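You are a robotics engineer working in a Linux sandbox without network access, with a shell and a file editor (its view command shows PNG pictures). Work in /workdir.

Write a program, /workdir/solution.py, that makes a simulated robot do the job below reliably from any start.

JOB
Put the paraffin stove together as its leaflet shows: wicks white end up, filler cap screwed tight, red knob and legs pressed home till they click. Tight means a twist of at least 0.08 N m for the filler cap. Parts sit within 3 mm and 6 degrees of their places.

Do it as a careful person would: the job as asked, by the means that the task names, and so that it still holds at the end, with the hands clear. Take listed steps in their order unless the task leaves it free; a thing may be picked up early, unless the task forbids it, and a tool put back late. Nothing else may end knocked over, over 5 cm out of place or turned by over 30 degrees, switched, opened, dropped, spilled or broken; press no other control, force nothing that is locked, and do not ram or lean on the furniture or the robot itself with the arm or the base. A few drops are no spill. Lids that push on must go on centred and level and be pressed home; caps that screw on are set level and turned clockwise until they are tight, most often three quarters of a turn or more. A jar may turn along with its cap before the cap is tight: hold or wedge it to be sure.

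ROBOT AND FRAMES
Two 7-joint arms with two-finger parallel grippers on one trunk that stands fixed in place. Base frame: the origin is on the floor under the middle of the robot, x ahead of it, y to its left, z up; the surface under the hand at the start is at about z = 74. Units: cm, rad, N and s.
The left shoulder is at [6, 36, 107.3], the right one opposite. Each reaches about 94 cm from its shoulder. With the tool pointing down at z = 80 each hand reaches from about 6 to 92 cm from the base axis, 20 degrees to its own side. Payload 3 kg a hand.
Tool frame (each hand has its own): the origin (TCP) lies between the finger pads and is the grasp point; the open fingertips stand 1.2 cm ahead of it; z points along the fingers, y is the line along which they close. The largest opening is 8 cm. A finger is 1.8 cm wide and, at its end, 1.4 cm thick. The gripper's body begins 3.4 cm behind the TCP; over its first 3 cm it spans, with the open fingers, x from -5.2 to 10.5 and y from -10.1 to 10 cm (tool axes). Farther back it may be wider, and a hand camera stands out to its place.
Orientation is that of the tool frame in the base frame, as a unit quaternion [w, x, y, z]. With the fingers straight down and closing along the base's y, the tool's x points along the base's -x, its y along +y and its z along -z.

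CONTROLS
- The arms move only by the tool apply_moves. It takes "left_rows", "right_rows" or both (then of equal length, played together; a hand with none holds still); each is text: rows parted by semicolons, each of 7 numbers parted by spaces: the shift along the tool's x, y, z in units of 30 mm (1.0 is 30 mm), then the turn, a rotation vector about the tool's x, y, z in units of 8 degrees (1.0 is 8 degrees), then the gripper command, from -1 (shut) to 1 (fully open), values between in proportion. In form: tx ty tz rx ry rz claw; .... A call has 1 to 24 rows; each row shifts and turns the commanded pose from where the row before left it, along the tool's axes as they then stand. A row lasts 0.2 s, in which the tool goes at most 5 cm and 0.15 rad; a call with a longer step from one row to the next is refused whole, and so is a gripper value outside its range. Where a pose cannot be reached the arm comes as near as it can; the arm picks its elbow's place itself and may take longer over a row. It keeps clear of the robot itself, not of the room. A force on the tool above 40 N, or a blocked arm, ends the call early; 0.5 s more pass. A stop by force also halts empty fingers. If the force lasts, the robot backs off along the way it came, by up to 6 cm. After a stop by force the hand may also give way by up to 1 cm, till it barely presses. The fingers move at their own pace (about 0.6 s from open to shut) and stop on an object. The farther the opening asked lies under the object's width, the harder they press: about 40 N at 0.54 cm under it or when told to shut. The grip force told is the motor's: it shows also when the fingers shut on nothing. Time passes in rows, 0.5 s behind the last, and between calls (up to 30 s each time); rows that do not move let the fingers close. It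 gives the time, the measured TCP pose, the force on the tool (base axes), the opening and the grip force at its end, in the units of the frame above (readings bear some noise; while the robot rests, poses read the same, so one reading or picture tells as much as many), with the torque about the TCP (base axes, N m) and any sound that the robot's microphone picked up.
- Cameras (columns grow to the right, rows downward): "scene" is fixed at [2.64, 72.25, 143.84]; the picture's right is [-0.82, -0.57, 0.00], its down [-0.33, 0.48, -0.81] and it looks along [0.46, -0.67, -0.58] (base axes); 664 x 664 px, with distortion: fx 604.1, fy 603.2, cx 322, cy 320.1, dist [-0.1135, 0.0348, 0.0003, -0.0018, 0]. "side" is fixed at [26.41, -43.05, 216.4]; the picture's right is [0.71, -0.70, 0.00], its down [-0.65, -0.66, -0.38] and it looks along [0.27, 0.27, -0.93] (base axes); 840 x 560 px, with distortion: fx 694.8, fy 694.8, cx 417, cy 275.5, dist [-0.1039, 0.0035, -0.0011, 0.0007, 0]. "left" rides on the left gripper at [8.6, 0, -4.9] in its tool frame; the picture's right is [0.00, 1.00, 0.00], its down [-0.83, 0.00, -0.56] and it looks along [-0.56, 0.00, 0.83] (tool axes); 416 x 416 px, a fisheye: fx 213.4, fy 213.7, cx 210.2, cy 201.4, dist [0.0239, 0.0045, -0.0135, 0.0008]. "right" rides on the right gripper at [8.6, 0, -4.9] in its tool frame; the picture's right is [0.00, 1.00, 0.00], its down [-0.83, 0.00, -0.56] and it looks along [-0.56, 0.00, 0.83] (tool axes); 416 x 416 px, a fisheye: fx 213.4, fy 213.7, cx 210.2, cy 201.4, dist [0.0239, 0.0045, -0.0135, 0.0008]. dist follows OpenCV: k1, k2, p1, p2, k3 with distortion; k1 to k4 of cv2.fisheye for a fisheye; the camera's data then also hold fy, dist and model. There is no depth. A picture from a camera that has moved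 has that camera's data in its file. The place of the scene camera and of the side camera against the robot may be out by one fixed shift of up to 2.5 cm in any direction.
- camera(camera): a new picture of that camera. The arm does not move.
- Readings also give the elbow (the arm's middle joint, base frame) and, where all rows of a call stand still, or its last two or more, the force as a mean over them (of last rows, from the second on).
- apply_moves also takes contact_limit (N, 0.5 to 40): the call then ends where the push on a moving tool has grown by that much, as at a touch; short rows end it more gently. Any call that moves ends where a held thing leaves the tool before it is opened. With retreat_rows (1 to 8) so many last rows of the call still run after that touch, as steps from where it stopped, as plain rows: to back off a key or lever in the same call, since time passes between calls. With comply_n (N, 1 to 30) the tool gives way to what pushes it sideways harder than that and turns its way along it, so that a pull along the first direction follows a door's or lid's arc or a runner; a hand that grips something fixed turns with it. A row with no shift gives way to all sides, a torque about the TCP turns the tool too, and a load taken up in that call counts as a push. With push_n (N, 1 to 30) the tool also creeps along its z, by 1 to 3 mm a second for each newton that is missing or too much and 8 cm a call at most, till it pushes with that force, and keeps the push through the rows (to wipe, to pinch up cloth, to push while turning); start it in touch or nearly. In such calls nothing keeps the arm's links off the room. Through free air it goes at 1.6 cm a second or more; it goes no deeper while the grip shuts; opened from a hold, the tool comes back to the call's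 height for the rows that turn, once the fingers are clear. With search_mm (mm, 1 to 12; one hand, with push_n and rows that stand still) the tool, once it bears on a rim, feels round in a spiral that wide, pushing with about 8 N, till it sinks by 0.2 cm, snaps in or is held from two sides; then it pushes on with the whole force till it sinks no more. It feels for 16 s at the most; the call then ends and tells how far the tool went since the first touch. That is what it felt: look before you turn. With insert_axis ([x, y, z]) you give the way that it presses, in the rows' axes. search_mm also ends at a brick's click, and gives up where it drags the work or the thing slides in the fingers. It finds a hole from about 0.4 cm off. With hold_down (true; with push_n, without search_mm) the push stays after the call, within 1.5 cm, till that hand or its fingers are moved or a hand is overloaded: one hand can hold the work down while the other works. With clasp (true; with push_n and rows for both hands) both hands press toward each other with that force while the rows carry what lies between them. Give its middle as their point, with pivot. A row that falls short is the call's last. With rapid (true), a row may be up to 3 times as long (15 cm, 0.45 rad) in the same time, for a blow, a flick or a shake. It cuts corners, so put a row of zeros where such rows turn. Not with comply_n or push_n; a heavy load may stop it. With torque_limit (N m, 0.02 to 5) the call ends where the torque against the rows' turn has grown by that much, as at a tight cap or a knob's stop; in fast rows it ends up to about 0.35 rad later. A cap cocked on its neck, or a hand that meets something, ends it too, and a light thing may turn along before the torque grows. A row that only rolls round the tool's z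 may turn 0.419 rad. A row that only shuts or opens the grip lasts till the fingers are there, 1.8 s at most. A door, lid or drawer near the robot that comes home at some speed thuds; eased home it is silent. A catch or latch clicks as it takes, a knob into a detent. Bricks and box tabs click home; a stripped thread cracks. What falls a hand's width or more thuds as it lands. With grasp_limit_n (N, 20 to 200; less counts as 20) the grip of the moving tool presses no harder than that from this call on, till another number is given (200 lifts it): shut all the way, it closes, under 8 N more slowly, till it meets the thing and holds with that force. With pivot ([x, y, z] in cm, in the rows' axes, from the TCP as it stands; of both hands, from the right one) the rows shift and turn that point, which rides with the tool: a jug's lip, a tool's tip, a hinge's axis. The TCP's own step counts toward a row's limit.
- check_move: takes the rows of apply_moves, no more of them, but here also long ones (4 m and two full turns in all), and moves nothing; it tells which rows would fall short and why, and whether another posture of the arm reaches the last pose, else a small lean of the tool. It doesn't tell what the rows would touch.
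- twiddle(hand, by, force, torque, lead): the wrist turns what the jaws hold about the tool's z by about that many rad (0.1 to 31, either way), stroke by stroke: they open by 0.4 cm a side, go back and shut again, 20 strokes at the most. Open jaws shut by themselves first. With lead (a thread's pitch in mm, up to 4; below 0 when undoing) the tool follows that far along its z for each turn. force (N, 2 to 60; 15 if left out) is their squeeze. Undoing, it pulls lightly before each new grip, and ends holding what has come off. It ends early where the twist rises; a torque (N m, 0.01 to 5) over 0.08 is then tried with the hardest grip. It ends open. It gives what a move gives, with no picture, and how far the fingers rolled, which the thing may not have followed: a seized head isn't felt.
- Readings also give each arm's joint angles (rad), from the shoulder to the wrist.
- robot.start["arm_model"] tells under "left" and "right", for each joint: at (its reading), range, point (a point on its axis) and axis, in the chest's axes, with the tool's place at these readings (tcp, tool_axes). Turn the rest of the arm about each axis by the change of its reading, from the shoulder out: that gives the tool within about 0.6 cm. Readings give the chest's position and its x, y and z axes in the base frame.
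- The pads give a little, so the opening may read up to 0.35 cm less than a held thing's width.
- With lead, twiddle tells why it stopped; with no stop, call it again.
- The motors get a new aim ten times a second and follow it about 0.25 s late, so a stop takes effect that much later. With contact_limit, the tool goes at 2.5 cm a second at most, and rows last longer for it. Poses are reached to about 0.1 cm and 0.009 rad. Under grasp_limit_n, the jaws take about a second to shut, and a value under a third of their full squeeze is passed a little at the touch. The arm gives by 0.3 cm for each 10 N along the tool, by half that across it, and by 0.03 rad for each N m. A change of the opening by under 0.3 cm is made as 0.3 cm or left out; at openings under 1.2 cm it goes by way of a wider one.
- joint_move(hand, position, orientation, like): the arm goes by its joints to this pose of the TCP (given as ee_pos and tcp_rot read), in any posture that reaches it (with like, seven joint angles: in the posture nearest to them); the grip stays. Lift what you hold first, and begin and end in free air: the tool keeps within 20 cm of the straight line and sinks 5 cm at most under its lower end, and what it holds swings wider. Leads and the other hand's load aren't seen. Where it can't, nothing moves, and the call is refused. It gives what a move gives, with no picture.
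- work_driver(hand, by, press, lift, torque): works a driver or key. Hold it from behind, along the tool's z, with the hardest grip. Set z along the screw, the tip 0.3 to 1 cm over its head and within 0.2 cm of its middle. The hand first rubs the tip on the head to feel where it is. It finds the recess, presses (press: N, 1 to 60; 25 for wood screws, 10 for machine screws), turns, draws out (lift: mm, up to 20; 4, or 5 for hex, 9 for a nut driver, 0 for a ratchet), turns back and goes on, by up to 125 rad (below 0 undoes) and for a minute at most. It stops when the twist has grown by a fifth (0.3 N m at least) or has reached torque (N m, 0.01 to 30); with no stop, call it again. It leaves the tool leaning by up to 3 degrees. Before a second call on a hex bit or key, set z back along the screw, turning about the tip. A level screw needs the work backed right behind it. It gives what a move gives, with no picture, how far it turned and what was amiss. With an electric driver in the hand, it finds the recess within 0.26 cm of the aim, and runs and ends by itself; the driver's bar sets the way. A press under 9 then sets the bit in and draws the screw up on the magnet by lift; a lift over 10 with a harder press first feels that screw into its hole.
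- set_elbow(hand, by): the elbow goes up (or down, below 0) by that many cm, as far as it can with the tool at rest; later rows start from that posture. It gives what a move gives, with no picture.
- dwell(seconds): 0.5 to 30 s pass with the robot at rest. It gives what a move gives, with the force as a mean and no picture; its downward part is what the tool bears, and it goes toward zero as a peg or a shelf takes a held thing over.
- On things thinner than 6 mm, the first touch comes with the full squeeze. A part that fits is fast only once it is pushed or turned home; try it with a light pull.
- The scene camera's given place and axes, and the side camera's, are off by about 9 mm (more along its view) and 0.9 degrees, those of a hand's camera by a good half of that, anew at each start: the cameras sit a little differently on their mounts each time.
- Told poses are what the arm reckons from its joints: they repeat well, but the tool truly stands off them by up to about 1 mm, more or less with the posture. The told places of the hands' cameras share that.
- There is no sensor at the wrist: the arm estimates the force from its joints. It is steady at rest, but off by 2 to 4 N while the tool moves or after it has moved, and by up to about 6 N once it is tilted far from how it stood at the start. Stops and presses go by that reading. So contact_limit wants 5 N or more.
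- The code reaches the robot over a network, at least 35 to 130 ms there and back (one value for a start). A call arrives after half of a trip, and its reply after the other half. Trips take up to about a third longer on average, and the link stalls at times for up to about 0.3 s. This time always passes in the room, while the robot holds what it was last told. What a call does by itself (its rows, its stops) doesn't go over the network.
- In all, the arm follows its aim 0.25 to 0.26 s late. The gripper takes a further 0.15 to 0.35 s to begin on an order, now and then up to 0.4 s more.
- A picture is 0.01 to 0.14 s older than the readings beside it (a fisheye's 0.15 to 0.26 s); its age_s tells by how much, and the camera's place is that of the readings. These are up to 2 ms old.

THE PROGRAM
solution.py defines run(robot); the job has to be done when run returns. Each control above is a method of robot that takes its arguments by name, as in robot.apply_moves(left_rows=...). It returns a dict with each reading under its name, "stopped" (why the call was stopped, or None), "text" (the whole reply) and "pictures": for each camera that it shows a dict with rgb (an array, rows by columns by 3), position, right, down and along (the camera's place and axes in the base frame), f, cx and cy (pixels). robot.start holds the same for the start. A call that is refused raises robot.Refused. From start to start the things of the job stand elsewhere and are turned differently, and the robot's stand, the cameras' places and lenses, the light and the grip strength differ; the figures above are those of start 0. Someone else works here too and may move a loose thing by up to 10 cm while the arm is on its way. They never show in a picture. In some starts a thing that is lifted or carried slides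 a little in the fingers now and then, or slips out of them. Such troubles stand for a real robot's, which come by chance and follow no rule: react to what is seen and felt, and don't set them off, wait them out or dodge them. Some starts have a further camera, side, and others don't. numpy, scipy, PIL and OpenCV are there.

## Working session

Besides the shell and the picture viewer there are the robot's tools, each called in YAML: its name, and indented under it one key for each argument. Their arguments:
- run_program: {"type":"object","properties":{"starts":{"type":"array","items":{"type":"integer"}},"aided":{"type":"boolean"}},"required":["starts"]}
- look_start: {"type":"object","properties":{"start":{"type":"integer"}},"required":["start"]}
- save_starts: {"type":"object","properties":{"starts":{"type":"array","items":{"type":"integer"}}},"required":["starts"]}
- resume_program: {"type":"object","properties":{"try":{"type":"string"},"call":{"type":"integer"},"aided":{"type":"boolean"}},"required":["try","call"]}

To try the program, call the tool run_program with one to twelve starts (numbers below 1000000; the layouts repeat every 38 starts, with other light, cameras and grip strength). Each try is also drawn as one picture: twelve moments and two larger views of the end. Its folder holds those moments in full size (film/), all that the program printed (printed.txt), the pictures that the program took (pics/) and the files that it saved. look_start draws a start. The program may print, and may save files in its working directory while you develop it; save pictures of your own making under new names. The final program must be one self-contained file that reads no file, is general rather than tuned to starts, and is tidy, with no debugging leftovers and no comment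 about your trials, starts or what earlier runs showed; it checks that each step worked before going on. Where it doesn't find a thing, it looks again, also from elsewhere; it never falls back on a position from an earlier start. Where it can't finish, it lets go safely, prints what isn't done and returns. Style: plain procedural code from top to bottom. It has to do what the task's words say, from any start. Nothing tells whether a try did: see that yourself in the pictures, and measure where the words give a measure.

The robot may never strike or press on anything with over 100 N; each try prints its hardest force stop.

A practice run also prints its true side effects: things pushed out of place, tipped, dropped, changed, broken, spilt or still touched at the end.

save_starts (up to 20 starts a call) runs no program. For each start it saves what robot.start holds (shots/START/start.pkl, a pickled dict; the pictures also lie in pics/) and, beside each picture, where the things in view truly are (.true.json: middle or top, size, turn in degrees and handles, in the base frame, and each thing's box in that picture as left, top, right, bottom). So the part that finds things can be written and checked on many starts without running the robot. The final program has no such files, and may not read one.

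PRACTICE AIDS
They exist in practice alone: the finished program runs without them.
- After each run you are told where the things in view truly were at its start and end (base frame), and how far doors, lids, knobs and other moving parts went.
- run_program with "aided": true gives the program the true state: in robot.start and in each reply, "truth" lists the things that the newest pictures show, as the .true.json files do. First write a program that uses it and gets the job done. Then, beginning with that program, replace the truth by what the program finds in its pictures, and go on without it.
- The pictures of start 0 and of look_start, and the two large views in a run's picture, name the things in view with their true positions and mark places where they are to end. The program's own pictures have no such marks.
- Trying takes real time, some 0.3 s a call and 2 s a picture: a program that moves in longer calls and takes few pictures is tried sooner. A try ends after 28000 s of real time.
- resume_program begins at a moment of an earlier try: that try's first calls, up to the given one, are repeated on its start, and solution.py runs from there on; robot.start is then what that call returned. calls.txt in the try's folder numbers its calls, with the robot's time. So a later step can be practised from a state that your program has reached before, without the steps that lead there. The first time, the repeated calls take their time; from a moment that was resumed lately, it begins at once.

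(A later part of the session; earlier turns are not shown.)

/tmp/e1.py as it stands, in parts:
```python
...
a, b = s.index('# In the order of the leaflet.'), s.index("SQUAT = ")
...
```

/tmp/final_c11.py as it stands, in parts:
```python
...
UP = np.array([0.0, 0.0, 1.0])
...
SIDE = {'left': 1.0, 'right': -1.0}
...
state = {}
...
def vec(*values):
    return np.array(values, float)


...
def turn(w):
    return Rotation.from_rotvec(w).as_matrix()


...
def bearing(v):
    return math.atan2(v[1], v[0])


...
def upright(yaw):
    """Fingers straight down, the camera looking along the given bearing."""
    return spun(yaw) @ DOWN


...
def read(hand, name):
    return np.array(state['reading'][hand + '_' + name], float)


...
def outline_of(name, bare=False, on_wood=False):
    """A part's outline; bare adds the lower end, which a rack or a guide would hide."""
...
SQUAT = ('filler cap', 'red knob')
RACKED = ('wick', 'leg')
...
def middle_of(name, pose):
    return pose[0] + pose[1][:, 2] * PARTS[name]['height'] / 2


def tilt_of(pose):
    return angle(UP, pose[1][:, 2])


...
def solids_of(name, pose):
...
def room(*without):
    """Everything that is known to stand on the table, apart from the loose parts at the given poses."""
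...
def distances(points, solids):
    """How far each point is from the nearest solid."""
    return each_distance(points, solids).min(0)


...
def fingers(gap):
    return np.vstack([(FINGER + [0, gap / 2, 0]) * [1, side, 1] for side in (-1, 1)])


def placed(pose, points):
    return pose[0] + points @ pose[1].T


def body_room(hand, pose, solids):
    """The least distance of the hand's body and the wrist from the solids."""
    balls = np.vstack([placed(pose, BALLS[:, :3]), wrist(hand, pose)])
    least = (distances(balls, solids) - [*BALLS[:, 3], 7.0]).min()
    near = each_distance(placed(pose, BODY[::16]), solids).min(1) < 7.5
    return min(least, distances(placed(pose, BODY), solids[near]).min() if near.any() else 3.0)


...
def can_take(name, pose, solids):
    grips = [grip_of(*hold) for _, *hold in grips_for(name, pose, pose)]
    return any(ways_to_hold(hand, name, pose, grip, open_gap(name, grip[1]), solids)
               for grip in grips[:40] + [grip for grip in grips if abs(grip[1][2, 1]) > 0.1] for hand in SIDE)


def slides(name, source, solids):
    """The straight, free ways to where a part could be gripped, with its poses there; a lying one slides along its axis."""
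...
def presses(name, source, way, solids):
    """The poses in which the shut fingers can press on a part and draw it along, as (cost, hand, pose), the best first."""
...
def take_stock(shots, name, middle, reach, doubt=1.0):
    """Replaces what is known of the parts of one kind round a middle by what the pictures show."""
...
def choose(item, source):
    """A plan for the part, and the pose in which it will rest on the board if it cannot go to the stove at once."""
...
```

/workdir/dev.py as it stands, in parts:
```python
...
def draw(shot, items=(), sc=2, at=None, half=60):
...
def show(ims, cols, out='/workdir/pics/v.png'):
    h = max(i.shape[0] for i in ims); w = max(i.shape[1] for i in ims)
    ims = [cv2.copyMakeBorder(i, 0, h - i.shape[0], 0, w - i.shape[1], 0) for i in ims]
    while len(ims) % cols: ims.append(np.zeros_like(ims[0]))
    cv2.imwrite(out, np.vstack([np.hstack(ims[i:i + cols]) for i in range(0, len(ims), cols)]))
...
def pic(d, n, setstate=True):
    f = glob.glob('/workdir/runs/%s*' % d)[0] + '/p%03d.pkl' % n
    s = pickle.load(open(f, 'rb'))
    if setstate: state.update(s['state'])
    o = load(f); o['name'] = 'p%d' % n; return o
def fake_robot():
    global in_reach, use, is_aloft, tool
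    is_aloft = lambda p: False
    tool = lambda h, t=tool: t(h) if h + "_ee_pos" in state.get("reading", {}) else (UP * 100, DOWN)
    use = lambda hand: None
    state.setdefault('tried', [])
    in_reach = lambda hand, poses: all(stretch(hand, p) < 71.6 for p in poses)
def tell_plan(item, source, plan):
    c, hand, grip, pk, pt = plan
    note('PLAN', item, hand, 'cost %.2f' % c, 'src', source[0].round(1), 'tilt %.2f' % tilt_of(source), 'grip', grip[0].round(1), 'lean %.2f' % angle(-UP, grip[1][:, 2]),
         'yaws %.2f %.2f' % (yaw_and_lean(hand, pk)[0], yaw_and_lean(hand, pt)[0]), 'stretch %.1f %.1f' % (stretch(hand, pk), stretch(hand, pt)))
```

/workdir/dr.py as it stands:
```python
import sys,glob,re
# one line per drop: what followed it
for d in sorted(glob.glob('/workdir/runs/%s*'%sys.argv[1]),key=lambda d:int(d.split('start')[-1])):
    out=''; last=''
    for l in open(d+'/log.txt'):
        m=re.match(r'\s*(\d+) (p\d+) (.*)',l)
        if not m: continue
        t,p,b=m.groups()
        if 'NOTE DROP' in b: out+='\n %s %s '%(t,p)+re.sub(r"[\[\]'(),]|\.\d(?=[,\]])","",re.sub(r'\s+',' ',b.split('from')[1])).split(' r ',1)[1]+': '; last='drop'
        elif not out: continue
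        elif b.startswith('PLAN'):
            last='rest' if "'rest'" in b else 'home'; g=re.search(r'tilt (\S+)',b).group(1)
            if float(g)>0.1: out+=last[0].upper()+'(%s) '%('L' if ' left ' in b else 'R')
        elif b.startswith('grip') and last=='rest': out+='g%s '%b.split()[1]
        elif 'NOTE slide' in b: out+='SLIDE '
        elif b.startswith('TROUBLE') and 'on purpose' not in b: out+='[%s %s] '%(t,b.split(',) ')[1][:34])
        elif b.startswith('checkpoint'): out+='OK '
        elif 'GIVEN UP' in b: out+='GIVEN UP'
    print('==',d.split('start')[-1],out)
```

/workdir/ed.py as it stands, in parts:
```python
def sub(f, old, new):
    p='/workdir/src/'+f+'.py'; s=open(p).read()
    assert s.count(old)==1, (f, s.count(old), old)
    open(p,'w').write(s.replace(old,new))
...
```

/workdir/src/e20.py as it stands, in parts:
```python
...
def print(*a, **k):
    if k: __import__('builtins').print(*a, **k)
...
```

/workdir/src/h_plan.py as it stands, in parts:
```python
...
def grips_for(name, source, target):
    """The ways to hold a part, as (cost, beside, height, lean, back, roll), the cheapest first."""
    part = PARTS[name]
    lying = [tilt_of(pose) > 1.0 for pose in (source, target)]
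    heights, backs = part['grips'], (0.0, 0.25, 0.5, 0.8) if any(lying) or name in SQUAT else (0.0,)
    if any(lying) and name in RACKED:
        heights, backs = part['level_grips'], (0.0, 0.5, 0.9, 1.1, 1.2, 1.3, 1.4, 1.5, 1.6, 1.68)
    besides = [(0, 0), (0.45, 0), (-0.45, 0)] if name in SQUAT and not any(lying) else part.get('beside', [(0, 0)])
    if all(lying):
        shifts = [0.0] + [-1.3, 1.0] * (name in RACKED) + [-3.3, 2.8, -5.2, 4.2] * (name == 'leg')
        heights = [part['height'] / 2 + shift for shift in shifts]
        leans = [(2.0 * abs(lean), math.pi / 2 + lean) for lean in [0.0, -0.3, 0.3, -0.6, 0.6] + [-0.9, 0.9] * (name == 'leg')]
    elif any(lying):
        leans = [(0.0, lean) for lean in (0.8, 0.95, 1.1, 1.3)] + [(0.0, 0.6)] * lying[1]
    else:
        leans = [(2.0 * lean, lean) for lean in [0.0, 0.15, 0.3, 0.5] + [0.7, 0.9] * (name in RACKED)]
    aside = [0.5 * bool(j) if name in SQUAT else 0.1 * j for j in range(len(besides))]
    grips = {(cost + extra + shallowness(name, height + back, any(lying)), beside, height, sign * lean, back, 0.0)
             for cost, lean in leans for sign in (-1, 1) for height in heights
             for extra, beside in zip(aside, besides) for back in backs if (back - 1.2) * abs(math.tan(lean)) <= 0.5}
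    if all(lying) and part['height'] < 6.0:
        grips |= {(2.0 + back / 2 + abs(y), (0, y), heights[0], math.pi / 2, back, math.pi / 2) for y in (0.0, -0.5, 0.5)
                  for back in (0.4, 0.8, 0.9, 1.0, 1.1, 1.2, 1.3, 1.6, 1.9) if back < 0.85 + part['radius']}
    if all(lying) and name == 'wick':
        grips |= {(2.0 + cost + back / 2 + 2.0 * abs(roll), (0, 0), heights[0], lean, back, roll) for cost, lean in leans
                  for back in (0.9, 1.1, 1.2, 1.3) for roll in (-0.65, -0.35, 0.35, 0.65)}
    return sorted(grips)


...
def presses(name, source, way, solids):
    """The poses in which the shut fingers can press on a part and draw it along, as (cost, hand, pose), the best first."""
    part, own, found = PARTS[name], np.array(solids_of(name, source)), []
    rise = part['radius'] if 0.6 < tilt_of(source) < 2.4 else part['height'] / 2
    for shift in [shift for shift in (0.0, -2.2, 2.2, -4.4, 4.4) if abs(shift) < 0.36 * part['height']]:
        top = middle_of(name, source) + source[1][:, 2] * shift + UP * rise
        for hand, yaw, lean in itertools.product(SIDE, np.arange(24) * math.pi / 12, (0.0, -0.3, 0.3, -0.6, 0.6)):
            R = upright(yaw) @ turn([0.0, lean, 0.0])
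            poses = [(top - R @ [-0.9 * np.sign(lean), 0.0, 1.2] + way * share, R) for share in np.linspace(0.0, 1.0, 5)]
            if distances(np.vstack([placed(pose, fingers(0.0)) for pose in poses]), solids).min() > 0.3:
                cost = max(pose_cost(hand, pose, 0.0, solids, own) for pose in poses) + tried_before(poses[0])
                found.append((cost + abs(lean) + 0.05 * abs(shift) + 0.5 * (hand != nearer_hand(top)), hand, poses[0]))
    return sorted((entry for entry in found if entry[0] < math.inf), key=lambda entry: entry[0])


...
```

```bash
cd /workdir; python3 dr.py 054 | cut -c1-260 | sed -n 1,30p; cat dev.py | head -60
```

```text
== 0 
 134 p21 28 to 51 -14 77 0 r 28: OK 
 380 p54 32 to 50 -18 77 0 r 32: OK 
 624 p87 32 to 50 -18 77 0 r 32: OK 
 864 p120 13 to 65 -5 77 0 r 13: SLIDE [1075 there is no way to take the wick ] [1260 there is no way to take the wick ] [1446 there is no way to take the wick ] GIVEN UP
== 2 
 143 p21 15 to 57 -8 77 0 r 15: OK 
 380 p54 13 to 53 -5 77 0 r 13: OK 
 617 p87 14 to 57 -7 77 0 r 14: OK 
 884 p120 17 to 56 -7 75 90 r 15: OK 
 1149 p156 27 to 56 -7 75 90 r 15: OK 
 1408 p189 30 to 56 -7 75 90 r 15: OK 
== 4 
 138 p21 13 to 55 -16 77 0 r 13: OK 
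 354 p54 18 to 50 -19 78 0 r 18: OK 
 594 p87 16 to 56 -19 78 0 r 16: OK 
 823 p120 23 to 49 -25 77 0 r 23: OK 
 1050 p153 26 to 54 -29 77 0 r 26: OK 
 1265 p186 16 to 51 -17 77 0 r 16: OK 
== 6 
 202 p31 18 to 46 -13 77 0 r 18: OK 
 446 p64 13 to 46 -8 77 0 r 13: OK 
 681 p97 17 to 48 -12 78 0 r 17: OK 
 917 p130 16 to 44 -8 75 90 r 15: R(L) g0.0 [1124 the fingers did not close on the w] R(L) g0.0 [1339 the fingers did not close on the w] OK 
 1604 p222 18 to 46 -8 75 90 r 14: [1762 there is no way to take the wick ] R(R) g0.86 H(R) OK 
 2102 p286 14 to 53 -10 75 90 r 15: R(R) g4.59 H(L) OK 
== 9 
 132 p21 18 to 62 -4 77 0 r 18: OK 
 367 p54 17 to 60 0 75 90 r 14: R(L) g0.85 H(R) OK 
 711 p91 22 to 62 -8 77 0 r 22: OK 
import pickle, glob, json, sys, time
for _f in sorted(glob.glob('/workdir/src/[a-z]_*.py')): exec(compile(open(_f).read(), _f, 'exec'))
np.set_printoptions(precision=3, suppress=True, linewidth=160)
state.update(done=set(), mount={h: np.zeros(6) for h in SIDE}, balance={h: np.ones(3, np.float32) for h in SIDE})
def load(f, setstate=False):
    s = pickle.load(open(f, 'rb'))
    h = s['hand']; q = Rotation.from_matrix(s['tool'][1]).as_quat()
    state['reading'] = {h + '_tcp_rot': [q[3], *q[:3]], h + '_ee_pos': s['tool'][0], h + '_opening': s['gap']}
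    pic = dict(rgb=s['raw'], position=s['eye'], right=s['axes'][:, 0], down=s['axes'][:, 1], along=s['axes'][:, 2], f=s['focus'][0], fy=s['focus'][1], cx=s['centre'][0], cy=s['centre'][1], dist=s['lens'])
    if setstate:
        state['mount'] = dict(s['mount']); state['done'] = set(s['done'])
        if s['tank'] is not None: state['tank'] = s['tank']
    o = make_shot(h, pic); o['raw'] = s['raw']; o['truth'] = s.get('truth'); o['name'] = f.split('/')[-1][:-4]; o['extra'] = s.get('extra'); return o
def truth(s):
    T = {}
    for f in sorted(glob.glob(f'/workdir/shots/{s % 38}/pics/*.true.json')):
        for t in json.load(open(f))['things']: T[(t['name'], tuple(t['centre']))] = t
    return list(T.values())
def draw(shot, items=(), sc=2, at=None, half=60):
    im = cv2.resize(np.ascontiguousarray(shot['raw'][:, :, ::-1]), None, fx=sc, fy=sc, interpolation=cv2.INTER_CUBIC)
    for outline, (p, R) in items:
        for c in outline((camera(shot)[0] - p) @ R):
            for u in project(shot, p + c[2] @ R.T): cv2.circle(im, tuple((((u + 0.5) * sc - 0.5) * 16).astype(int)), 12, (255, 0, 255), -1, cv2.LINE_AA, 4)
    if at is not None:
        u = project(shot, at) * sc; im = cv2.getRectSubPix(im, (int(2 * half * sc), int(2 * half * sc)), (float(u[0]), float(u[1])))
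    cv2.putText(im, shot['name'], (4, 14), 0, 0.45, (0, 255, 255), 1)
    return im
def show(ims, cols, out='/workdir/pics/v.png'):
    h = max(i.shape[0] for i in ims); w = max(i.shape[1] for i in ims)
    ims = [cv2.copyMakeBorder(i, 0, h - i.shape[0], 0, w - i.shape[1], 0) for i in ims]
    while len(ims) % cols: ims.append(np.zeros_like(ims[0]))
    cv2.imwrite(out, np.vstack([np.hstack(ims[i:i + cols]) for i in range(0, len(ims), cols)]))
def dataset(s, run='008', fresh=False):
    """per-hand calibration; returns cal+survey shots"""
    import os
    d = f'/workdir/runs/{run}_start{s}'; cache = f'/tmp/cal_{run}_{s}.pkl'
    state['mount'] = {h: np.zeros(6) for h in SIDE}; state['done'] = set(); state['tanks'] = {}
    state['balance'] = {h: np.ones(3, np.float32) for h in SIDE}
    if os.path.exists(cache) and not fresh: state.update(pickle.load(open(cache, 'rb')))
    else:
        for h in SIDE:
            cal = [load(f'{d}/cal_{h}{k}.pkl') for k in range(5)]
            c, sc = tank_middle(cal[:1]); yaw = tank_yaw(cal[:1], c)
            state['tank'], q = fit(cal, tank_outline, (at_height(c, BOARD), turn(UP * yaw)), [2, 2, 0.02, 0.001, 0.001, 0.1], (16, 12, 8, 6, 4, 3, 2, 2, 2), mount=True)
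            state['tanks'][h] = state['tank']; state['q_' + h] = (round(sc, 2), round(q, 2))
            state['balance'][h] = white_balance(cal, state['tank'][0])
        pickle.dump({k: state[k] for k in ('mount', 'tanks', 'tank', 'balance')}, open(cache, 'wb'))
    return [load(f'{d}/cal_{h}0.pkl') for h in SIDE] + [load(f'{d}/sv_{h}{k}.pkl') for h in SIDE for k in range(3)]
STARTS = (0, 4, 5, 8, 13, 14, 16, 18, 20, 23, 28)
TN = {'filler cap': 'filler cap', 'wick': 'wick', 'leg': 'stove leg', 'inner sleeve': 'inner flame sleeve', 'outer sleeve': 'outer flame sleeve', 'heat shield': 'heat shield', 'pan support': 'pan support', 'red knob': 'xx'}
FN = {'filler cap': 'cap', 'wick': 'wicks', 'leg': 'legs', 'inner sleeve': 'inner', 'outer sleeve': 'outer', 'heat shield': 'shield', 'pan support': 'pan', 'red knob': 'knob'}
def trues(s, name): return [t for t in truth(s) if t['name'] == TN[name]]
def scene(s):
    import os
    shots = dataset(s); c = f'/tmp/board_{s}.pkl'
    if not os.path.exists(c):
        state['board'], q = find_board(shots); pickle.dump((state['board'], find_leaflet(shots)[1:]), open(c, 'wb'))
    state['board'], state['leaflet'] = pickle.load(open(c, 'rb'))
    return shots
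def note(*a): print(*a)
```

```bash
cd /workdir; awk '$1>=860' runs/054_start0/log.txt | cut -c1-330 | head -70
```

```text
 864 p120 NOTE DROP ('wick', 4) from [66. -5. 92.] r 13 to [([65.9, -5.0, 77.5], 0, 'r 13')]
 864 p120 TROUBLE (('wick', 4),) dropped on purpose 
 873 p123 tank [68.92  7.35 75.21] shift [-0.02  0.02  0.01] -0.0003 0.77
 873 p123 home [-0.08 -0.02  1.47] 0.003 0.1 1.5
 873 p123   spy end [([65.4, 9.0, 83.9], 0)] thought  [([68.9, 7.3, 79.1], -3.0)]
 876 p124 tank [68.93  7.34 75.2 ] shift [ 0.01 -0.01 -0.01] 0.0002 0.76
 876 p124 home [-0.12  0.01  1.54] 0.007 0.12 1.5
 876 p124   spy end [([65.4, 9.0, 83.9], 0)] thought  [([68.9, 7.3, 79.1], -3.0)]
 881 p125 tank [68.92  7.34 75.21] shift [-0.01  0.    0.01] 0.0 0.76
 881 p125 home [0.06 0.01 1.62] 0.001 0.13 1.5
 881 p125   spy end [([65.4, 9.0, 83.9], 0)] thought  [([68.9, 7.3, 79.1], -3.0)]
 881 p125 NOTE stray [0.06 0.   1.62] 0.001 [0.13]
 887 p125 unwind [-0.68 -0.73  0.02  2.35  0.01  1.52 -0.67] [ 31.97  55.98 122.01] None None
 890 p125 unwind [ 0.48 -0.35  0.02  2.11  0.01  1.39  0.49] [ 45.52 -14.52 119.97] None None
 913 p130 unwind [-0.68 -0.73  0.01  2.35  0.01  1.52 -0.67] [ 31.97 -55.99 121.98] None None
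 915 p130 unwind [ 0.26 -0.35  0.01  2.11  0.    1.38  0.27] [ 49.39  23.92 119.99] None None
 931 p135 tank [68.96  7.33 75.2 ] shift [ 0.04 -0.02 -0.01] -0.0025 0.8
 931 p135 stock filler cap [43.91, 36.05, 74.8] t0.59 q0.61 s0.85;
 931 p135 stock red knob [44.4, 28.83, 75.2] t0.00 q0.70 s0.80;
 931 p135 stock wick [65.97, -4.99, 75.2] t0.00 q0.74 s0.59; [44.4, 36.35, 75.2] t0.00 q0.22 s0.67;
 931 p135 stock inner sleeve [83.1, -32.15, 76.82] t1.57 q0.42 s0.54; [38.04, 14.58, 74.0] t0.00 q0.12 s0.36;
 931 p135 stock outer sleeve [68.51, -16.47, 75.21] t0.00 q0.83 s0.46;
 931 p135 stock heat shield [60.35, -33.14, 75.21] t0.00 q0.45 s0.52; [82.18, -53.16, 74.0] t0.00 q0.09 s0.34;
 931 p135 stock leg [48.97, 36.44, 75.2] t0.00 q0.75 s1.63; [86.9, -9.77, 74.0] t0.00 q0.18 s0.89;
 931 p135 stock pan support [69.6, 34.35, 75.2] t0.00 q0.79 s0.58;
 990 p144 tank [68.96  7.3  75.17] shift [-0.   -0.03 -0.02] 0.0013 0.78
 998 p144 unwind [-0.68 -0.72  0.01  2.35  0.01  1.52 -0.66] [ 32.04  56.01 121.98] None None
1001 p144 unwind [ 0.45 -0.35  0.02  2.11  0.01  1.38  0.89] [ 46.2  -15.74 119.99] None None
1020 p147 rod wick [ 44.59 -23.11  78.  ] 5 [0.7, 0.7, 0.7]
1020 p147 rod wick [ 44.67 -27.07  78.17] 1 [0.64, 0.65, 0.5]
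1020 p147 rod wick [ 44.57 -19.04  77.89] 8 [0.67, 0.66, 0.67]
1020 p147 rod wick [ 50.16 -26.98  77.23] 9 [0.52, 0.49, 0.56]
1020 p147 stock wick [50.39, -26.66, 75.27] t0.16 q0.44 s0.33; [71.1, -15.29, 75.2] t0.00 q0.10 s0.40;
1020 p147 NOTE slide right [65.99 -5.61 81.31] [-4.92  0.87  0.  ] lean 0.30
1042 p147 NOTE on it [0.04 0.03 0.07] [ 0.6 -0.6  0.7]
1047 p147 NOTE slid [-4.6   0.88 -1.93] [ 8.1 -3.6  8.2] 
1075 p150 rod wick [63.49 -4.68 75.66] 89 [0.41, 0.41, 0.44, 0.68, 0.68, 0.55]
1075 p150 rod wick [ 45.16 -22.87  78.27] 4 [0.67, 0.66, 0.43]
1075 p150 rod wick [ 44.51 -27.39  78.03] 3 [0.48, 0.65, 0.43]
1075 p150 rod wick [ 46.38 -18.13  78.25] 21 [0.65, 0.67, 0.59]
1075 p150 stock wick [65.66, -14.48, 75.2] t0.00 q0.09 s0.50; [71.59, -15.94, 75.2] t0.00 q0.11 s0.20;
1075 p150 TROUBLE (('wick', 4),) there is no way to take the wick 
1100 p150 unwind [-0.68 -0.72  0.02  2.35  0.01  1.52 -0.67] [ 31.96 -56.01 122.01] None None
1103 p150 unwind [ 0.45 -0.35  0.02  2.11  0.01  1.38  0.2 ] [ 46.2   15.68 120.03] None None
1109 p153 tank [68.93  7.35 75.24] shift [-0.03  0.05  0.06] 0.0017 0.75
1109 p153 home [-0.03 -0.03  1.45] 0.001 0.1 1.5
1109 p153   spy end [([65.4, 9.0, 83.9], 0)] thought  [([68.9, 7.3, 79.1], -3.0)]
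1113 p154 tank [68.94  7.34 75.21] shift [ 0.01 -0.01 -0.03] -0.0004 0.76
1113 p154 home [-0.09 -0.01  1.5 ] 0.003 0.1 1.5
1113 p154   spy end [([65.4, 9.0, 83.9], 0)] thought  [([68.9, 7.3, 79.1], -3.0)]
1117 p155 tank [68.92  7.34 75.22] shift [-0.01  0.01  0.01] 0.0002 0.75
1117 p155 home [0.02 0.09 1.72] 0.004 0.13 1.5
1117 p155   spy end [([65.4, 9.0, 83.9], 0)] thought  [([68.9, 7.3, 79.1], -3.0)]
1117 p155 NOTE stray [0.02 0.08 1.72] 0.004 [0.13]
1123 p155 unwind [-0.68 -0.73  0.02  2.35  0.01  1.52 -0.67] [ 31.94  55.98 122.01] None None
1125 p155 unwind [ 0.39 -0.35  0.01  2.1   0.    1.39  0.4 ] [ 47.42 -18.32 119.94] None None
1148 p160 unwind [-0.68 -0.72  0.01  2.35  0.01  1.52 -0.67] [ 32.02 -56.   121.98] None None
1151 p160 unwind [ 0.25 -0.35  0.01  2.11  0.    1.38  0.26] [ 49.49  24.44 119.99] None None
1167 p165 tank [68.95  7.31 75.21] shift [ 0.02 -0.03 -0.  ] -0.0039 0.81
1167 p165 stock filler cap [44.02, 36.23, 74.85] t0.63 q0.54 s0.75; [64.23, -5.24, 76.67] t1.57 q0.43 s0.39;
1167 p165 stock red knob [44.41, 28.79, 75.2] t0.00 q0.66 s0.91;
1167 p165 rod wick [63.44 -4.76 75.83] 102 [0.3, 0.31, 0.33, 0.64, 0.64, 0.56]
1167 p165 rod wick [43.29 35.82 75.71] 123 [0.32, 0.37, 0.36, 0.4, 0.4, 0.39]
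1167 p165 stock wick [65.64, -5.42, 76.61] t1.78 q0.52 s0.56; [45.25, 35.92, 77.0] t2.15 q0.28 s0.56;
1167 p165 stock inner sleeve [83.06, -32.12, 76.82] t1.57 q0.47 s0.65; [40.51, 19.87, 74.0] t0.00 q0.16 s0.43;
1167 p165 stock outer sleeve [68.5, -16.47, 75.21] t0.00 q0.82 s0.44;
1167 p165 stock heat shield [60.59, -33.03, 75.49] t0.02 q0.57 s0.53; [86.77, -53.27, 74.0] t0.00 q0.06 s0.31;
1167 p165 stock leg [48.71, 30.92, 75.2] t0.00 q0.86 s1.82; [46.08, 33.94, 75.2] t0.00 q0.25 s1.11;
1167 p165 stock pan support [69.58, 34.33, 75.21] t0.00 q0.80 s0.61;
1230 p174 tank [68.96  7.3  75.17] shift [ 0.01 -0.01 -0.04] 0.0022 0.78
```

```bash
cd /workdir; awk '$1>=917 && $1<=1345' runs/054_start6/log.txt | grep -v 'unwind\|spy end\| home \| tank ' | cut -c1-300 | head -60; sed -n 60,100p dev.py
```

```text
 917 p130 NOTE DROP ('wick', 6) from [ 46. -11.  91.] r 16 to [([44.3, -8.7, 75.7], 90, 'r 15')]
 917 p130 TROUBLE (('wick', 6),) dropped on purpose 
 934 p135 NOTE stray [0.03 0.02 1.69] 0.006 [0.12]
 984 p145 stock filler cap [41.54, 28.68, 75.2] t0.00 q0.58 s0.68; [43.71, -9.51, 76.67] t1.57 q0.25 s0.51;
 984 p145 stock red knob [40.69, 36.32, 76.52] t1.57 q0.52 s0.88;
 984 p145 rod wick [44.42 -8.79 75.89] 104 [0.46, 0.47, 0.46, 0.61, 0.61, 0.61]
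 984 p145 stock wick [45.76, -10.63, 76.8] t1.82 q0.49 s0.61; [42.22, 29.49, 75.2] t0.00 q0.18 s0.57;
 984 p145 stock inner sleeve [44.14, -40.98, 76.82] t1.57 q0.62 s0.59; [78.11, -21.12, 74.0] t0.00 q0.18 s0.43;
 984 p145 stock outer sleeve [70.71, -7.29, 75.2] t0.00 q0.85 s0.56;
 984 p145 stock heat shield [68.48, -32.43, 75.2] t0.00 q0.63 s0.61;
 984 p145 stock leg [44.08, 38.11, 75.2] t0.00 q0.76 s1.65; [67.5, 28.32, 75.2] t0.00 q0.18 s0.99;
 984 p145 stock pan support [63.08, 33.84, 75.21] t0.00 q0.82 s0.61;
1078 p157 rod wick [44.32 -8.9  75.67] 91 [0.4, 0.37, 0.39, 0.55, 0.55, 0.56]
1078 p157 rod wick [ 41.63 -24.89  77.48] 1 [0.43, 0.42, 0.84]
1078 p157 rod wick [ 46.63 -25.08  77.5 ] 3 [0.53, 0.53, 0.78]
1078 p157 stock wick [45.44, -10.96, 75.77] t1.60 q0.44 s0.45; [34.03, -4.3, 74.0] t0.00 q0.11 s0.49;
1100 p157 PLAN ('rest', array([46.24, 19.54, 75.67])) left cost 9.18 src [ 45.44 -10.96  75.77] tilt 1.60 grip [1.3  0.   2.35] lean 1.57 yaws -1.42 -1.05 stretch 50.1 34.2
1109 p158 pick wick [ 45.35 -11.06  75.77] shift [-0.09 -0.1  -0.  ] 0.42
1124 p158 grip 0.0
1124 p158 TROUBLE (('wick', 6),) the fingers did not close on the wick 
1143 p163 NOTE stray [0.1  0.   1.77] 0.004 [0.13]
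1194 p173 stock filler cap [41.69, 28.63, 75.2] t0.00 q0.55 s0.62; [47.42, -8.58, 76.67] t1.57 q0.35 s0.47;
1194 p173 stock red knob [40.49, 37.29, 75.21] t0.00 q0.54 s0.81;
1194 p173 rod wick [46.01 -8.3  75.6 ] 89 [0.48, 0.47, 0.48, 0.66, 0.68, 0.66]
1194 p173 stock wick [46.59, -10.58, 75.65] t1.56 q0.56 s0.76; [73.4, -12.92, 74.0] t0.00 q0.22 s0.48;
1194 p173 stock inner sleeve [44.14, -41.01, 76.82] t1.57 q0.65 s0.63; [82.29, -10.73, 74.0] t0.00 q0.26 s0.38;
1194 p173 stock outer sleeve [70.68, -7.28, 75.2] t0.00 q0.88 s0.64;
1194 p173 stock heat shield [68.45, -32.48, 75.2] t0.00 q0.65 s0.59; [83.5, -33.33, 74.0] t0.00 q0.10 s0.31;
1194 p173 stock leg [43.92, 32.66, 75.2] t0.00 q0.78 s1.57; [56.56, 40.21, 75.2] t0.00 q0.21 s1.24;
1194 p173 stock pan support [63.09, 33.83, 75.21] t0.00 q0.79 s0.56;
1256 p182 NOTE on stove wick 37 [45.94 -8.21 75.61] 86 0.56 -0.33 0.41
1287 p185 rod wick [46.04 -8.26 75.53] 88 [0.45, 0.43, 0.44, 0.62, 0.62, 0.46]
1287 p185 rod wick [ 41.6  -24.88  77.51] 2 [0.44, 0.82, 0.82]
1287 p185 rod wick [ 46.61 -25.06  77.51] 4 [0.53, 0.52, 0.81]
1287 p185 stock wick [46.65, -10.52, 75.65] t1.53 q0.50 s0.30; [34.3, -20.84, 74.0] t0.00 q0.13 s0.27;
1313 p185 PLAN ('rest', array([ 47.3 , -32.91,  75.67])) left cost 9.70 src [ 46.65 -10.52  75.65] tilt 1.53 grip [1.24 0.   1.97] lean 1.87 yaws -1.94 -3.67 stretch 57.1 69.4
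1323 p186 pick wick [ 46.55 -10.46  75.65] shift [-0.1   0.07  0.  ] 0.49
1339 p186 grip 0.0
1339 p186 TROUBLE (('wick', 6),) the fingers did not close on the wick 
def note(*a): print(*a)
def spy(*a): pass
def cp(d, n=0):
    import os
    d = glob.glob('/workdir/runs/%s*' % d)[0]
    state.update(pickle.load(open('%s/cp_%02d.pkl' % (d, n), 'rb'))); return d
def pic(d, n, setstate=True):
    f = glob.glob('/workdir/runs/%s*' % d)[0] + '/p%03d.pkl' % n
    s = pickle.load(open(f, 'rb'))
    if setstate: state.update(s['state'])
    o = load(f); o['name'] = 'p%d' % n; return o
def fake_robot():
    global in_reach, use, is_aloft, tool
    is_aloft = lambda p: False
    tool = lambda h, t=tool: t(h) if h + "_ee_pos" in state.get("reading", {}) else (UP * 100, DOWN)
    use = lambda hand: None
    state.setdefault('tried', [])
    in_reach = lambda hand, poses: all(stretch(hand, p) < 71.6 for p in poses)
def tell_plan(item, source, plan):
    c, hand, grip, pk, pt = plan
    note('PLAN', item, hand, 'cost %.2f' % c, 'src', source[0].round(1), 'tilt %.2f' % tilt_of(source), 'grip', grip[0].round(1), 'lean %.2f' % angle(-UP, grip[1][:, 2]),
         'yaws %.2f %.2f' % (yaw_and_lean(hand, pk)[0], yaw_and_lean(hand, pt)[0]), 'stretch %.1f %.1f' % (stretch(hand, pk), stretch(hand, pt)))
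```

```bash
cd /workdir; awk '$1>=1230' runs/054_start0/log.txt | grep -v 'unwind\|spy end\| home \| tank ' | cut -c1-250 | head -12; cat > /tmp/a.py <<'E'
exec(open('/workdir/dev.py').read())
S=[pic('054_start0',n) for n in (148,149,150,175,176,177)]
for s in S:
    print([(t['centre'],t['tilt'],t['yaw']) for t in s['truth'] or [] if 'wick' in t['name'] and t['centre'][2]<80])
print(state['loose']['wick'])
show([draw(s,[(outline_of('wick',True),p) for p in state['loose']['wick']],3,vec(63.5,-4.7,75.7),60) for s in S],3)
E
python3 /tmp/a.py
```

```text
1260 p177 rod wick [63.5  -4.65 75.64] 90 [0.44, 0.34, 0.43, 0.63, 0.63, 0.57]
1260 p177 rod wick [ 44.58 -23.18  77.78] 61 [0.76, 0.75, 0.75]
1260 p177 rod wick [ 44.97 -26.84  78.33] 0 [0.71, 0.71, 0.71]
1260 p177 stock wick [65.44, -14.58, 75.2] t0.00 q0.07 s0.38; [74.95, -16.27, 75.2] t0.00 q0.11 s0.22;
1260 p177 TROUBLE (('wick', 4),) there is no way to take the wick 
1304 p182 NOTE stray [0.06 0.12 1.73] 0.003 [0.16]
1354 p192 stock filler cap [43.96, 36.24, 74.83] t0.61 q0.66 s0.91; [63.6, -5.1, 76.67] t1.57 q0.41 s0.48;
1354 p192 stock red knob [44.41, 28.83, 75.2] t0.00 q0.61 s0.83;
1354 p192 rod wick [63.46 -4.64 75.78] 87 [0.49, 0.47, 0.49, 0.68, 0.68, 0.68]
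1354 p192 rod wick [44.65 36.82 77.37] 10 [0.36, 0.38, 0.34, 0.35, 0.36, 0.35]
1354 p192 stock wick [65.78, -5.02, 75.68] t1.53 q0.56 s0.61; [44.41, 36.5, 75.28] t0.17 q0.26 s0.61;
1354 p192 stock inner sleeve [83.06, -32.12, 76.82] t1.57 q0.46 s0.60; [81.61, -7.37, 74.0] t0.00 q0.16 s0.35;
[([45.9, -18.4, 77.5], 0, -93.0), ([45.7, -22.4, 77.5], 0, -93.0), ([45.5, -26.4, 77.5], 0, -93.0), ([63.4, -4.6, 75.7], 90, -99.0), ([50.5, -26.6, 77.5], 0, -93.0)]
[([45.9, -18.4, 77.5], 0, -93.0), ([45.7, -22.4, 77.5], 0, -93.0), ([45.5, -26.4, 77.5], 0, -93.0), ([63.4, -4.6, 75.7], 90, -99.0), ([50.5, -26.6, 77.5], 0, -93.0)]
[([45.9, -18.4, 77.5], 0, -93.0), ([45.7, -22.4, 77.5], 0, -93.0), ([45.5, -26.4, 77.5], 0, -93.0), ([63.4, -4.6, 75.7], 90, -99.0), ([50.5, -26.6, 77.5], 0, -93.0)]
[([45.9, -18.4, 77.5], 0, -93.0), ([45.7, -22.4, 77.5], 0, -93.0), ([45.5, -26.4, 77.5], 0, -93.0), ([63.4, -4.6, 75.7], 90, -99.0), ([50.5, -26.6, 77.5], 0, -93.0)]
[([45.9, -18.4, 77.5], 0, -93.0), ([45.7, -22.4, 77.5], 0, -93.0), ([45.5, -26.4, 77.5], 0, -93.0), ([63.4, -4.6, 75.7], 90, -99.0), ([50.5, -26.6, 77.5], 0, -93.0)]
[([45.9, -18.4, 77.5], 0, -93.0), ([45.7, -22.4, 77.5], 0, -93.0), ([45.5, -26.4, 77.5], 0, -93.0), ([63.4, -4.6, 75.7], 90, -99.0), ([50.5, -26.6, 77.5], 0, -93.0)]
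[(array([ 45.753, -22.38 ,  75.199]), array([[ 0.978,  0.207,  0.   ],
       [-0.207,  0.978, -0.   ],
       [-0.   ,  0.   ,  1.   ]])), (array([ 45.564, -26.364,  75.199]), array([[ 0.835,  0.55 ,  0.   ],
       [-0.55 ,  0.835, -0.   ],
       [-0.   ,  0.   ,  1.   ]])), (array([ 45.96 , -18.389,  75.201]), array([[-0.797,  0.604, -0.   ],
       [-0.604, -0.797, -0.   ],
       [-0.   ,  0.   ,  1.   ]])), (array([ 50.549, -26.588,  75.198]), array([[ 0.986, -0.164,  0.   ],
       [ 0.164,  0.986,  0.   ],
       [-0.   ,  0.   ,  1.   ]])), (array([65.641, -5.424, 76.615]), array([[ 0.198, -0.289, -0.937],
       [-0.06 , -0.957,  0.282],
       [-0.978,  0.   , -0.207]]))]
```

View /workdir/pics/v.png

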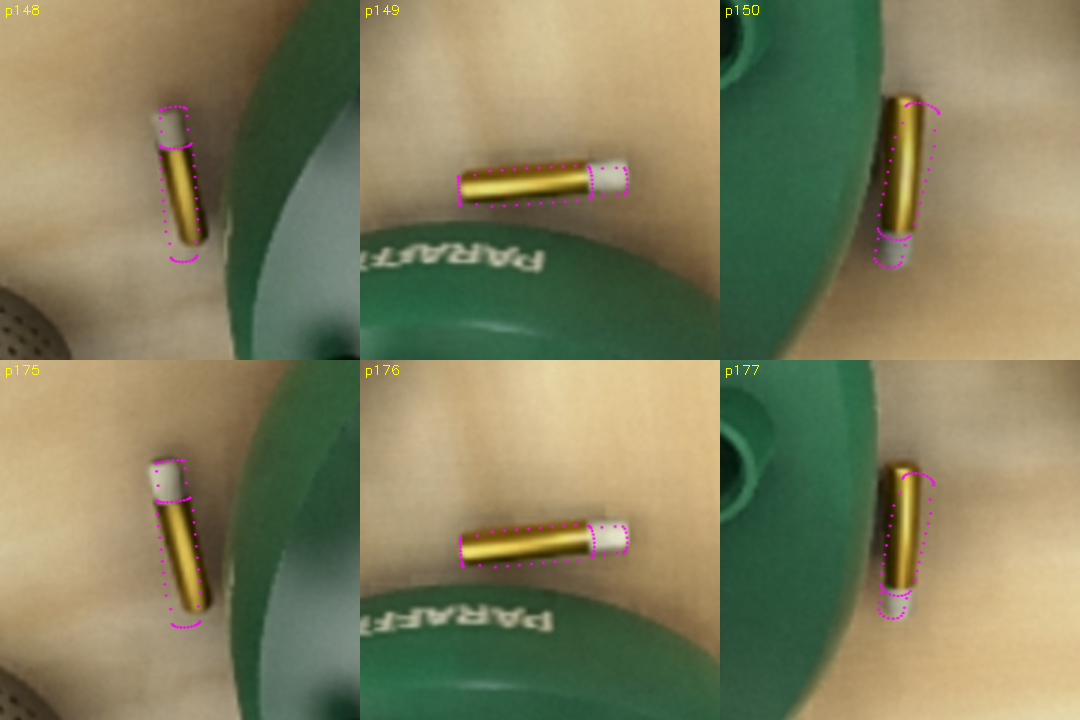

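```bash
cd /workdir; cat > /tmp/a.py <<'E'
exec(open('/workdir/dev.py').read())
S=[pic('054_start0',n) for n in (175,176,177)]
fake_robot()
def note(*a): pass
seen=take_stock(S,'wick',vec(63.5,-4.7,75.7),(12,12))
src=seen[0]; print(middle_of('wick',src),tilt_of(src),bearing(src[1][:,2]), state['tank'][0])
print({k:[p[0].round(1) for p in v] for k,v in state['loose'].items()})
state['tried']=[]
so=room(src)
print('can',can_take('wick',src,so))
t=time.time(); print(choose(('wick',4),src)[0] is not None, time.time()-t)
sl=slides('wick',src,so); print([(round(a,2),b.round(1)) for a,b,c in sl])
for a,way,tg in sl: print(len(presses('wick',src,way,so)))
E
python3 /tmp/a.py; cat blk.py
```

```text
[63.504 -4.65  75.664] 1.5651535383479191 2.98617146692982 [68.961  7.302 75.171]
{'filler cap': [array([44. , 36.2, 74.9])], 'red knob': [array([44.4, 28.8, 75.2])], 'wick': [array([65.8, -5. , 75.7]), array([ 45.8, -22.4,  75.2]), array([ 45.6, -26.4,  75.2]), array([ 46. , -18.4,  75.2]), array([ 50.5, -26.6,  75.2])], 'inner sleeve': [array([ 83.1, -32.1,  76.8])], 'outer sleeve': [array([ 68.5, -16.5,  75.2])], 'heat shield': [array([ 60.6, -33. ,  75.5])], 'leg': [array([49.2, 41.9, 75.2]), array([48.9, 36.4, 75.2]), array([48.7, 30.9, 75.2])], 'pan support': [array([69.6, 34.3, 75.2])]}
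can False
False 4.150421857833862
[(1.8, array([-7.9,  1.2,  0. ])), (2.15, array([-6.4,  1. ,  0. ])), (3.5, array([-4.9,  0.8,  0. ]))]
0
0
0
# offline: how often is a dropped/moved part impossible to take?
exec(open('/workdir/dev.py').read())
import multiprocessing as mp, os
def note(*a): pass
fake_robot()
CP = {'filler cap': 0, 'red knob': 1, 'wick': 2, 'inner sleeve': 10, 'outer sleeve': 11, 'heat shield': 12, 'leg': 13, 'pan support': 16}
def case(args):
    d, name, lying, seed = args
    cp(os.path.basename(d), CP[name]); state['tried'] = []; state['held high'] = set(); state['hand'] = 'left'
    rng = np.random.default_rng(seed * 1000 + int(d.split('start')[-1]))
    old = state['loose'][name].pop(rng.integers(len(state['loose'][name])))
    items = sorted([(name, k) for k in range(len(PARTS[name]['places']))], key=turn_in_order if not os.environ.get('OLD') else None); item = items[-1]
    state['done'] |= set(items[:-1]); state['loose'][name] = []
    for _ in range(300):
        pt = middle_of(name, old) + flat(rng.uniform(0, 6.28)) * 10 * math.sqrt(rng.uniform())
        if lying == 3: pt = middle_of(name, old) + (state['tank'][0] - old[0]) * rng.uniform() + flat(rng.uniform(0, 6.28)) * 12 * math.sqrt(rng.uniform())
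        if lying == 2: pt = state['tank'][0] + flat(rng.uniform(0, 6.28)) * rng.uniform(12.5, 17)
        if ((pt - state['board'][0]) @ state['board'][1])[0] < -BOARD_HALF[0] - 4 + PARTS[name]['radius'] / 2: continue
        pose = lying_pose(name, pt, rng.uniform(0, 6.28)) if lying else (at_height(pt, level_under(pt)), spun(rng.uniform(0, 6.28)))
        r, h = PARTS[name]['radius'], PARTS[name]['height']
        pts = np.vstack([circle(UP * z, s * r, 30)[0] for z in np.linspace(0, h, 12) for s in (0.3, 0.6, 1)])
        if distances(placed(raised(pose, 0.15), pts), room()).min() > 0.02: break
    else: return args, 'skip', None
    state['loose'][name].append(pose); t = time.time()
    first, hist = pose, ''
    for _ in range(6):
        plan, resting = choose(item, pose)
        if plan and resting is None: return args, 'ok ' + hist, first
        if plan: hist += 'r'; pose = resting
        else:
            try: pose = plan_slide(name, pose)[3]; hist += 's'
            except Trouble: break
        state['loose'][name][-1] = pose
    return args, 'FAIL ' + hist, first
if __name__ == '__main__':
    name, lying, n = sys.argv[1], int(sys.argv[2]), int(sys.argv[3])
    jobs = [(d, name, lying, k) for d in sorted(glob.glob('/workdir/runs/047_*')) for k in range(n)]
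    t = time.time()
    with mp.Pool(os.cpu_count()) as P: R = P.map(case, jobs, 1)
    import collections
    print(name, 'lying' * lying, dict(collections.Counter(r[1] for r in R)), '%.0f s' % (time.time() - t))
    pickle.dump(R, open('/tmp/blk_%s_%d.pkl' % (name[:3], lying), 'wb'))
```

```bash
cd /workdir; cp -r src /tmp/src_c11; grep -n "def grips_for" -A 32 src/h_plan.py | grep -n "besides\|aside\|for back in"; cat > /tmp/e.py <<'E'
exec(open('/workdir/ed.py').read())
sub('h_plan', """    besides = [(0, 0), (0.45, 0), (-0.45, 0)] if name in SQUAT and not any(lying) else part.get('beside', [(0, 0)])
""", """    besides = [(0, 0), (0.45, 0), (-0.45, 0)] if name in SQUAT + RACKED and not any(lying) else part.get('beside', [(0, 0)])
""")
sub('h_plan', """    aside = [0.5 * bool(j) if name in SQUAT else 0.1 * j for j in range(len(besides))]
""", """    aside = [0.0, 0.5, 0.5] if name in SQUAT else [0.0, 5.0, 5.0] if name in RACKED else [0.0, 0.1, 0.2, 0.3]
""")
sub('h_plan', "for back in (0.9, 1.1, 1.2, 1.3) for roll", "for back in (0.9, 1.1, 1.2) for roll")
sub('h_plan', """        for hand, yaw, lean in itertools.product(SIDE, np.arange(24) * math.pi / 12, (0.0, -0.3, 0.3, -0.6, 0.6)):
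            R = upright(yaw) @ turn([0.0, lean, 0.0])
            poses = [(top - R @ [-0.9 * np.sign(lean), 0.0, 1.2] + way * share, R) for share in np.linspace(0.0, 1.0, 5)]
""", """        for hand, yaw, (lean, x) in itertools.product(SIDE, np.arange(24) * math.pi / 12, touches):
            R = upright(yaw) @ turn([0.0, lean, 0.0])
            poses = [(top - R @ [x, 0.0, 1.2] + way * share, R) for share in np.linspace(0.0, 1.0, 5)]
""")
sub('h_plan', """    rise = part['radius'] if 0.6""", """    touches = [(0.0, 0.0), (0.0, -0.6), (0.0, 0.6), (-0.3, 0.9), (0.3, -0.9), (-0.6, 0.9), (0.6, -0.9)]
    rise = part['radius'] if 0.6""")
sub('h_plan', "found.append((cost + abs(lean) + 0.05", "found.append((cost + abs(lean) + 0.2 * abs(x) + 0.05")
E
cat ed.py; python3 /tmp/e.py; python3 /tmp/a.py
cat > /tmp/b.py <<'E'
exec(open('/workdir/dev.py').read())
S=[pic('054_start0',n) for n in (145,146,147)]
fake_robot()
def note(*a): pass
seen=take_stock(S,'wick',vec(66,-5,75.7),(12,12))
src=seen[0]; print(middle_of('wick',src),tilt_of(src),bearing(src[1][:,2]), state['tank'][0])
state['tried']=[]
t=time.time(); p,r=choose(('wick',4),src); print(time.time()-t)
if p:
    def note(*a): print(*a)
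    tell_plan('w',src,p); print(r)
E
python3 /tmp/b.py
```

```text
8:22-    besides = [(0, 0), (0.45, 0), (-0.45, 0)] if name in SQUAT and not any(lying) else part.get('beside', [(0, 0)])
17:31-    aside = [0.5 * bool(j) if name in SQUAT else 0.1 * j for j in range(len(besides))]
20:34-             for extra, beside in zip(aside, besides) for back in backs if (back - 1.2) * abs(math.tan(lean)) <= 0.5}
23:37-                  for back in (0.4, 0.8, 0.9, 1.0, 1.1, 1.2, 1.3, 1.6, 1.9) if back < 0.85 + part['radius']}
26:40-                  for back in (0.9, 1.1, 1.2, 1.3) for roll in (-0.65, -0.35, 0.35, 0.65)}
def sub(f, old, new):
    p='/workdir/src/'+f+'.py'; s=open(p).read()
    assert s.count(old)==1, (f, s.count(old), old)
    open(p,'w').write(s.replace(old,new))
def fun(f, name, new):
    """replaces a whole top-level function"""
    import re
    p='/workdir/src/'+f+'.py'; s=open(p).read()
    m=re.search(r'^def %s\(.*?(?=^\n\n(?:def |# |[A-Z_]+ = )|\Z)'%name, s, re.S|re.M); assert m, name
    tail='\n\n' if m.end()==len(s) else ''
    open(p,'w').write(s[:m.start()]+new.strip('\n')+'\n'+tail+s[m.end():])
[63.504 -4.65  75.664] 1.5651535383479191 2.98617146692982 [68.961  7.302 75.171]
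{'filler cap': [array([44. , 36.2, 74.9])], 'red knob': [array([44.4, 28.8, 75.2])], 'wick': [array([65.8, -5. , 75.7]), array([ 45.8, -22.4,  75.2]), array([ 45.6, -26.4,  75.2]), array([ 46. , -18.4,  75.2]), array([ 50.5, -26.6,  75.2])], 'inner sleeve': [array([ 83.1, -32.1,  76.8])], 'outer sleeve': [array([ 68.5, -16.5,  75.2])], 'heat shield': [array([ 60.6, -33. ,  75.5])], 'leg': [array([49.2, 41.9, 75.2]), array([48.9, 36.4, 75.2]), array([48.7, 30.9, 75.2])], 'pan support': [array([69.6, 34.3, 75.2])]}
can False
False 3.946871519088745
[(1.8, array([-7.9,  1.2,  0. ])), (2.15, array([-6.4,  1. ,  0. ])), (3.5, array([-4.9,  0.8,  0. ]))]
0
0
0
[65.99  -5.105 77.548] 1.0567455549901584e-05 2.9650360613745828 [68.957  7.299 75.174]
2.870558738708496
PLAN w left cost 8.75 src [66.  -5.1 75.2] tilt 0.00 grip [0.4 0.  4.1] lean 0.00 yaws -1.92 -1.27 stretch 64.4 58.0
None
```

```bash
cd /workdir; cat >> /tmp/a.py <<'E'
own=np.array(solids_of('wick',src)); top=middle_of('wick',src)+UP*0.5
R_=[]
for hand,yaw,(lean,x),way in itertools.product(SIDE,np.arange(24)*math.pi/12,[(0,0),(0,.6),(0,-.6),(.15,-.9),(-.15,.9),(.15,.5),(-.15,-.5),(.3,-.9),(-.3,.9),(.6,-.9),(-.6,.9)],[sl[-1][1]]):
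    R=upright(yaw)@turn([0,lean,0]); poses=[(top-R@[x,0,1.2]+way*s,R) for s in np.linspace(0,1,5)]
    f=distances(np.vstack([placed(p,fingers(0.)) for p in poses]),so).min(); b=min(body_room(hand,p,so) for p in poses)
    R_.append((min(f-0.3,b-0.4),hand,round(yaw,2),lean,x,round(f,2),round(b,2)))
for r in sorted(R_)[::-1][:10]: print(r)
E
python3 /tmp/a.py | tail -10
```

```text
(np.float64(0.16505235726625445), 'right', np.float64(1.31), -0.15, -0.5, np.float64(0.59), np.float64(0.57))
(np.float64(0.16505235726625445), 'left', np.float64(1.31), -0.15, -0.5, np.float64(0.59), np.float64(0.57))
(np.float64(-0.12157791363356962), 'right', np.float64(4.45), 0.15, 0.5, np.float64(0.59), np.float64(0.28))
(np.float64(-0.12157791363356962), 'left', np.float64(4.45), 0.15, 0.5, np.float64(0.59), np.float64(0.28))
(np.float64(-0.16917669089465293), 'right', np.float64(4.71), 0.15, 0.5, np.float64(0.25), np.float64(0.23))
(np.float64(-0.16917669089465293), 'left', np.float64(4.71), 0.15, 0.5, np.float64(0.25), np.float64(0.23))
(np.float64(-0.3650727669759052), 'right', np.float64(1.57), -0.15, -0.5, np.float64(0.25), np.float64(0.03))
(np.float64(-0.3650727669759052), 'left', np.float64(1.57), -0.15, -0.5, np.float64(0.25), np.float64(0.03))
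(np.float64(-0.41519952772744617), 'right', np.float64(1.31), 0, -0.6, np.float64(0.66), np.float64(-0.02))
(np.float64(-0.41519952772744617), 'left', np.float64(1.31), 0, -0.6, np.float64(0.66), np.float64(-0.02))
```

```bash
cd /workdir; cat > /tmp/e.py <<'E'
exec(open('/workdir/ed.py').read())
sub('h_plan', """    touches = [(0.0, 0.0), (0.0, -0.6), (0.0, 0.6), (-0.3, 0.9), (0.3, -0.9), (-0.6, 0.9), (0.6, -0.9)]
""", """    touches = [(0.0, 0.0)] + [(sign * lean, sign * x) for sign in (-1, 1)
                              for lean, x in ((0.0, 0.6), (0.15, 0.5), (0.3, -0.9), (0.6, -0.9))]
""")
E
python3 /tmp/e.py; python3 /tmp/a.py | sed -n 4,8p; python3 blk.py wick 2 3; python3 blk.py wick 3 3; cat reg.py | head -30
```

```text
False 4.061944007873535
[(1.8, array([-7.9,  1.2,  0. ])), (2.15, array([-6.4,  1. ,  0. ])), (3.5, array([-4.9,  0.8,  0. ]))]
1
1
1
wick lyinglying {'ok r': 19, 'FAIL ': 8, 'ok ': 5, 'ok sr': 2, 'ok s': 2} 169 s
wick lyinglyinglying {'ok sr': 4, 'ok ': 11, 'FAIL ': 4, 'ok r': 15, 'ok rr': 2} 208 s
# offline planner regression: reg.py RUN_PREFIX...
exec(open('/workdir/dev.py').read()); fake_robot()
def note(*a): pass
for d in sum((sorted(glob.glob('runs/%s*'%a)) for a in sys.argv[1:]),[]):
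    cp(d[5:],0); state['tried']=[]; out=[]
    for item in [(name, k) for name in PARTS for k in range(len(PARTS[name]['places']))]:
        name=item[0]
        if not state['loose'][name]: out.append(name+' MISSING'); continue
        src=sorted(state['loose'][name],key=lambda p:round(norm(p[0]-state['tank'][0])))[0]
        f=plans(name,src,home_of(item),True) if not (name in SQUAT and tilt_of(src)>.1) else []
        if f: out.append('%.1f'%f[0][0])
        else:
            o=plan_rest(item,src); out.append('%s:rest%.1f'%(name[:5],o[0][0][0]) if o else name+' NONE')
        state['loose'][name]=[p for p in state['loose'][name] if p is not src]; state['done'].add(item)
        if name=='filler cap':
            out.append('T%d'%sum(len(ways_to_hold(h,name,home_of(item),grip_of((0,0),z,0,0),open_gap(name),room(),(0,STROKE/2,STROKE))) for h in SIDE for z in (1.8,2.0)))
    print(d[5:],*out,flush=True)
```

```bash
cd /workdir; python3 final.py
```

```text
unused top ['run'] twice set()
unused local get_to_know {'attempt'}
unused local prepare {'attempt'}
2219 lines; long: [(1521, 134)]
```

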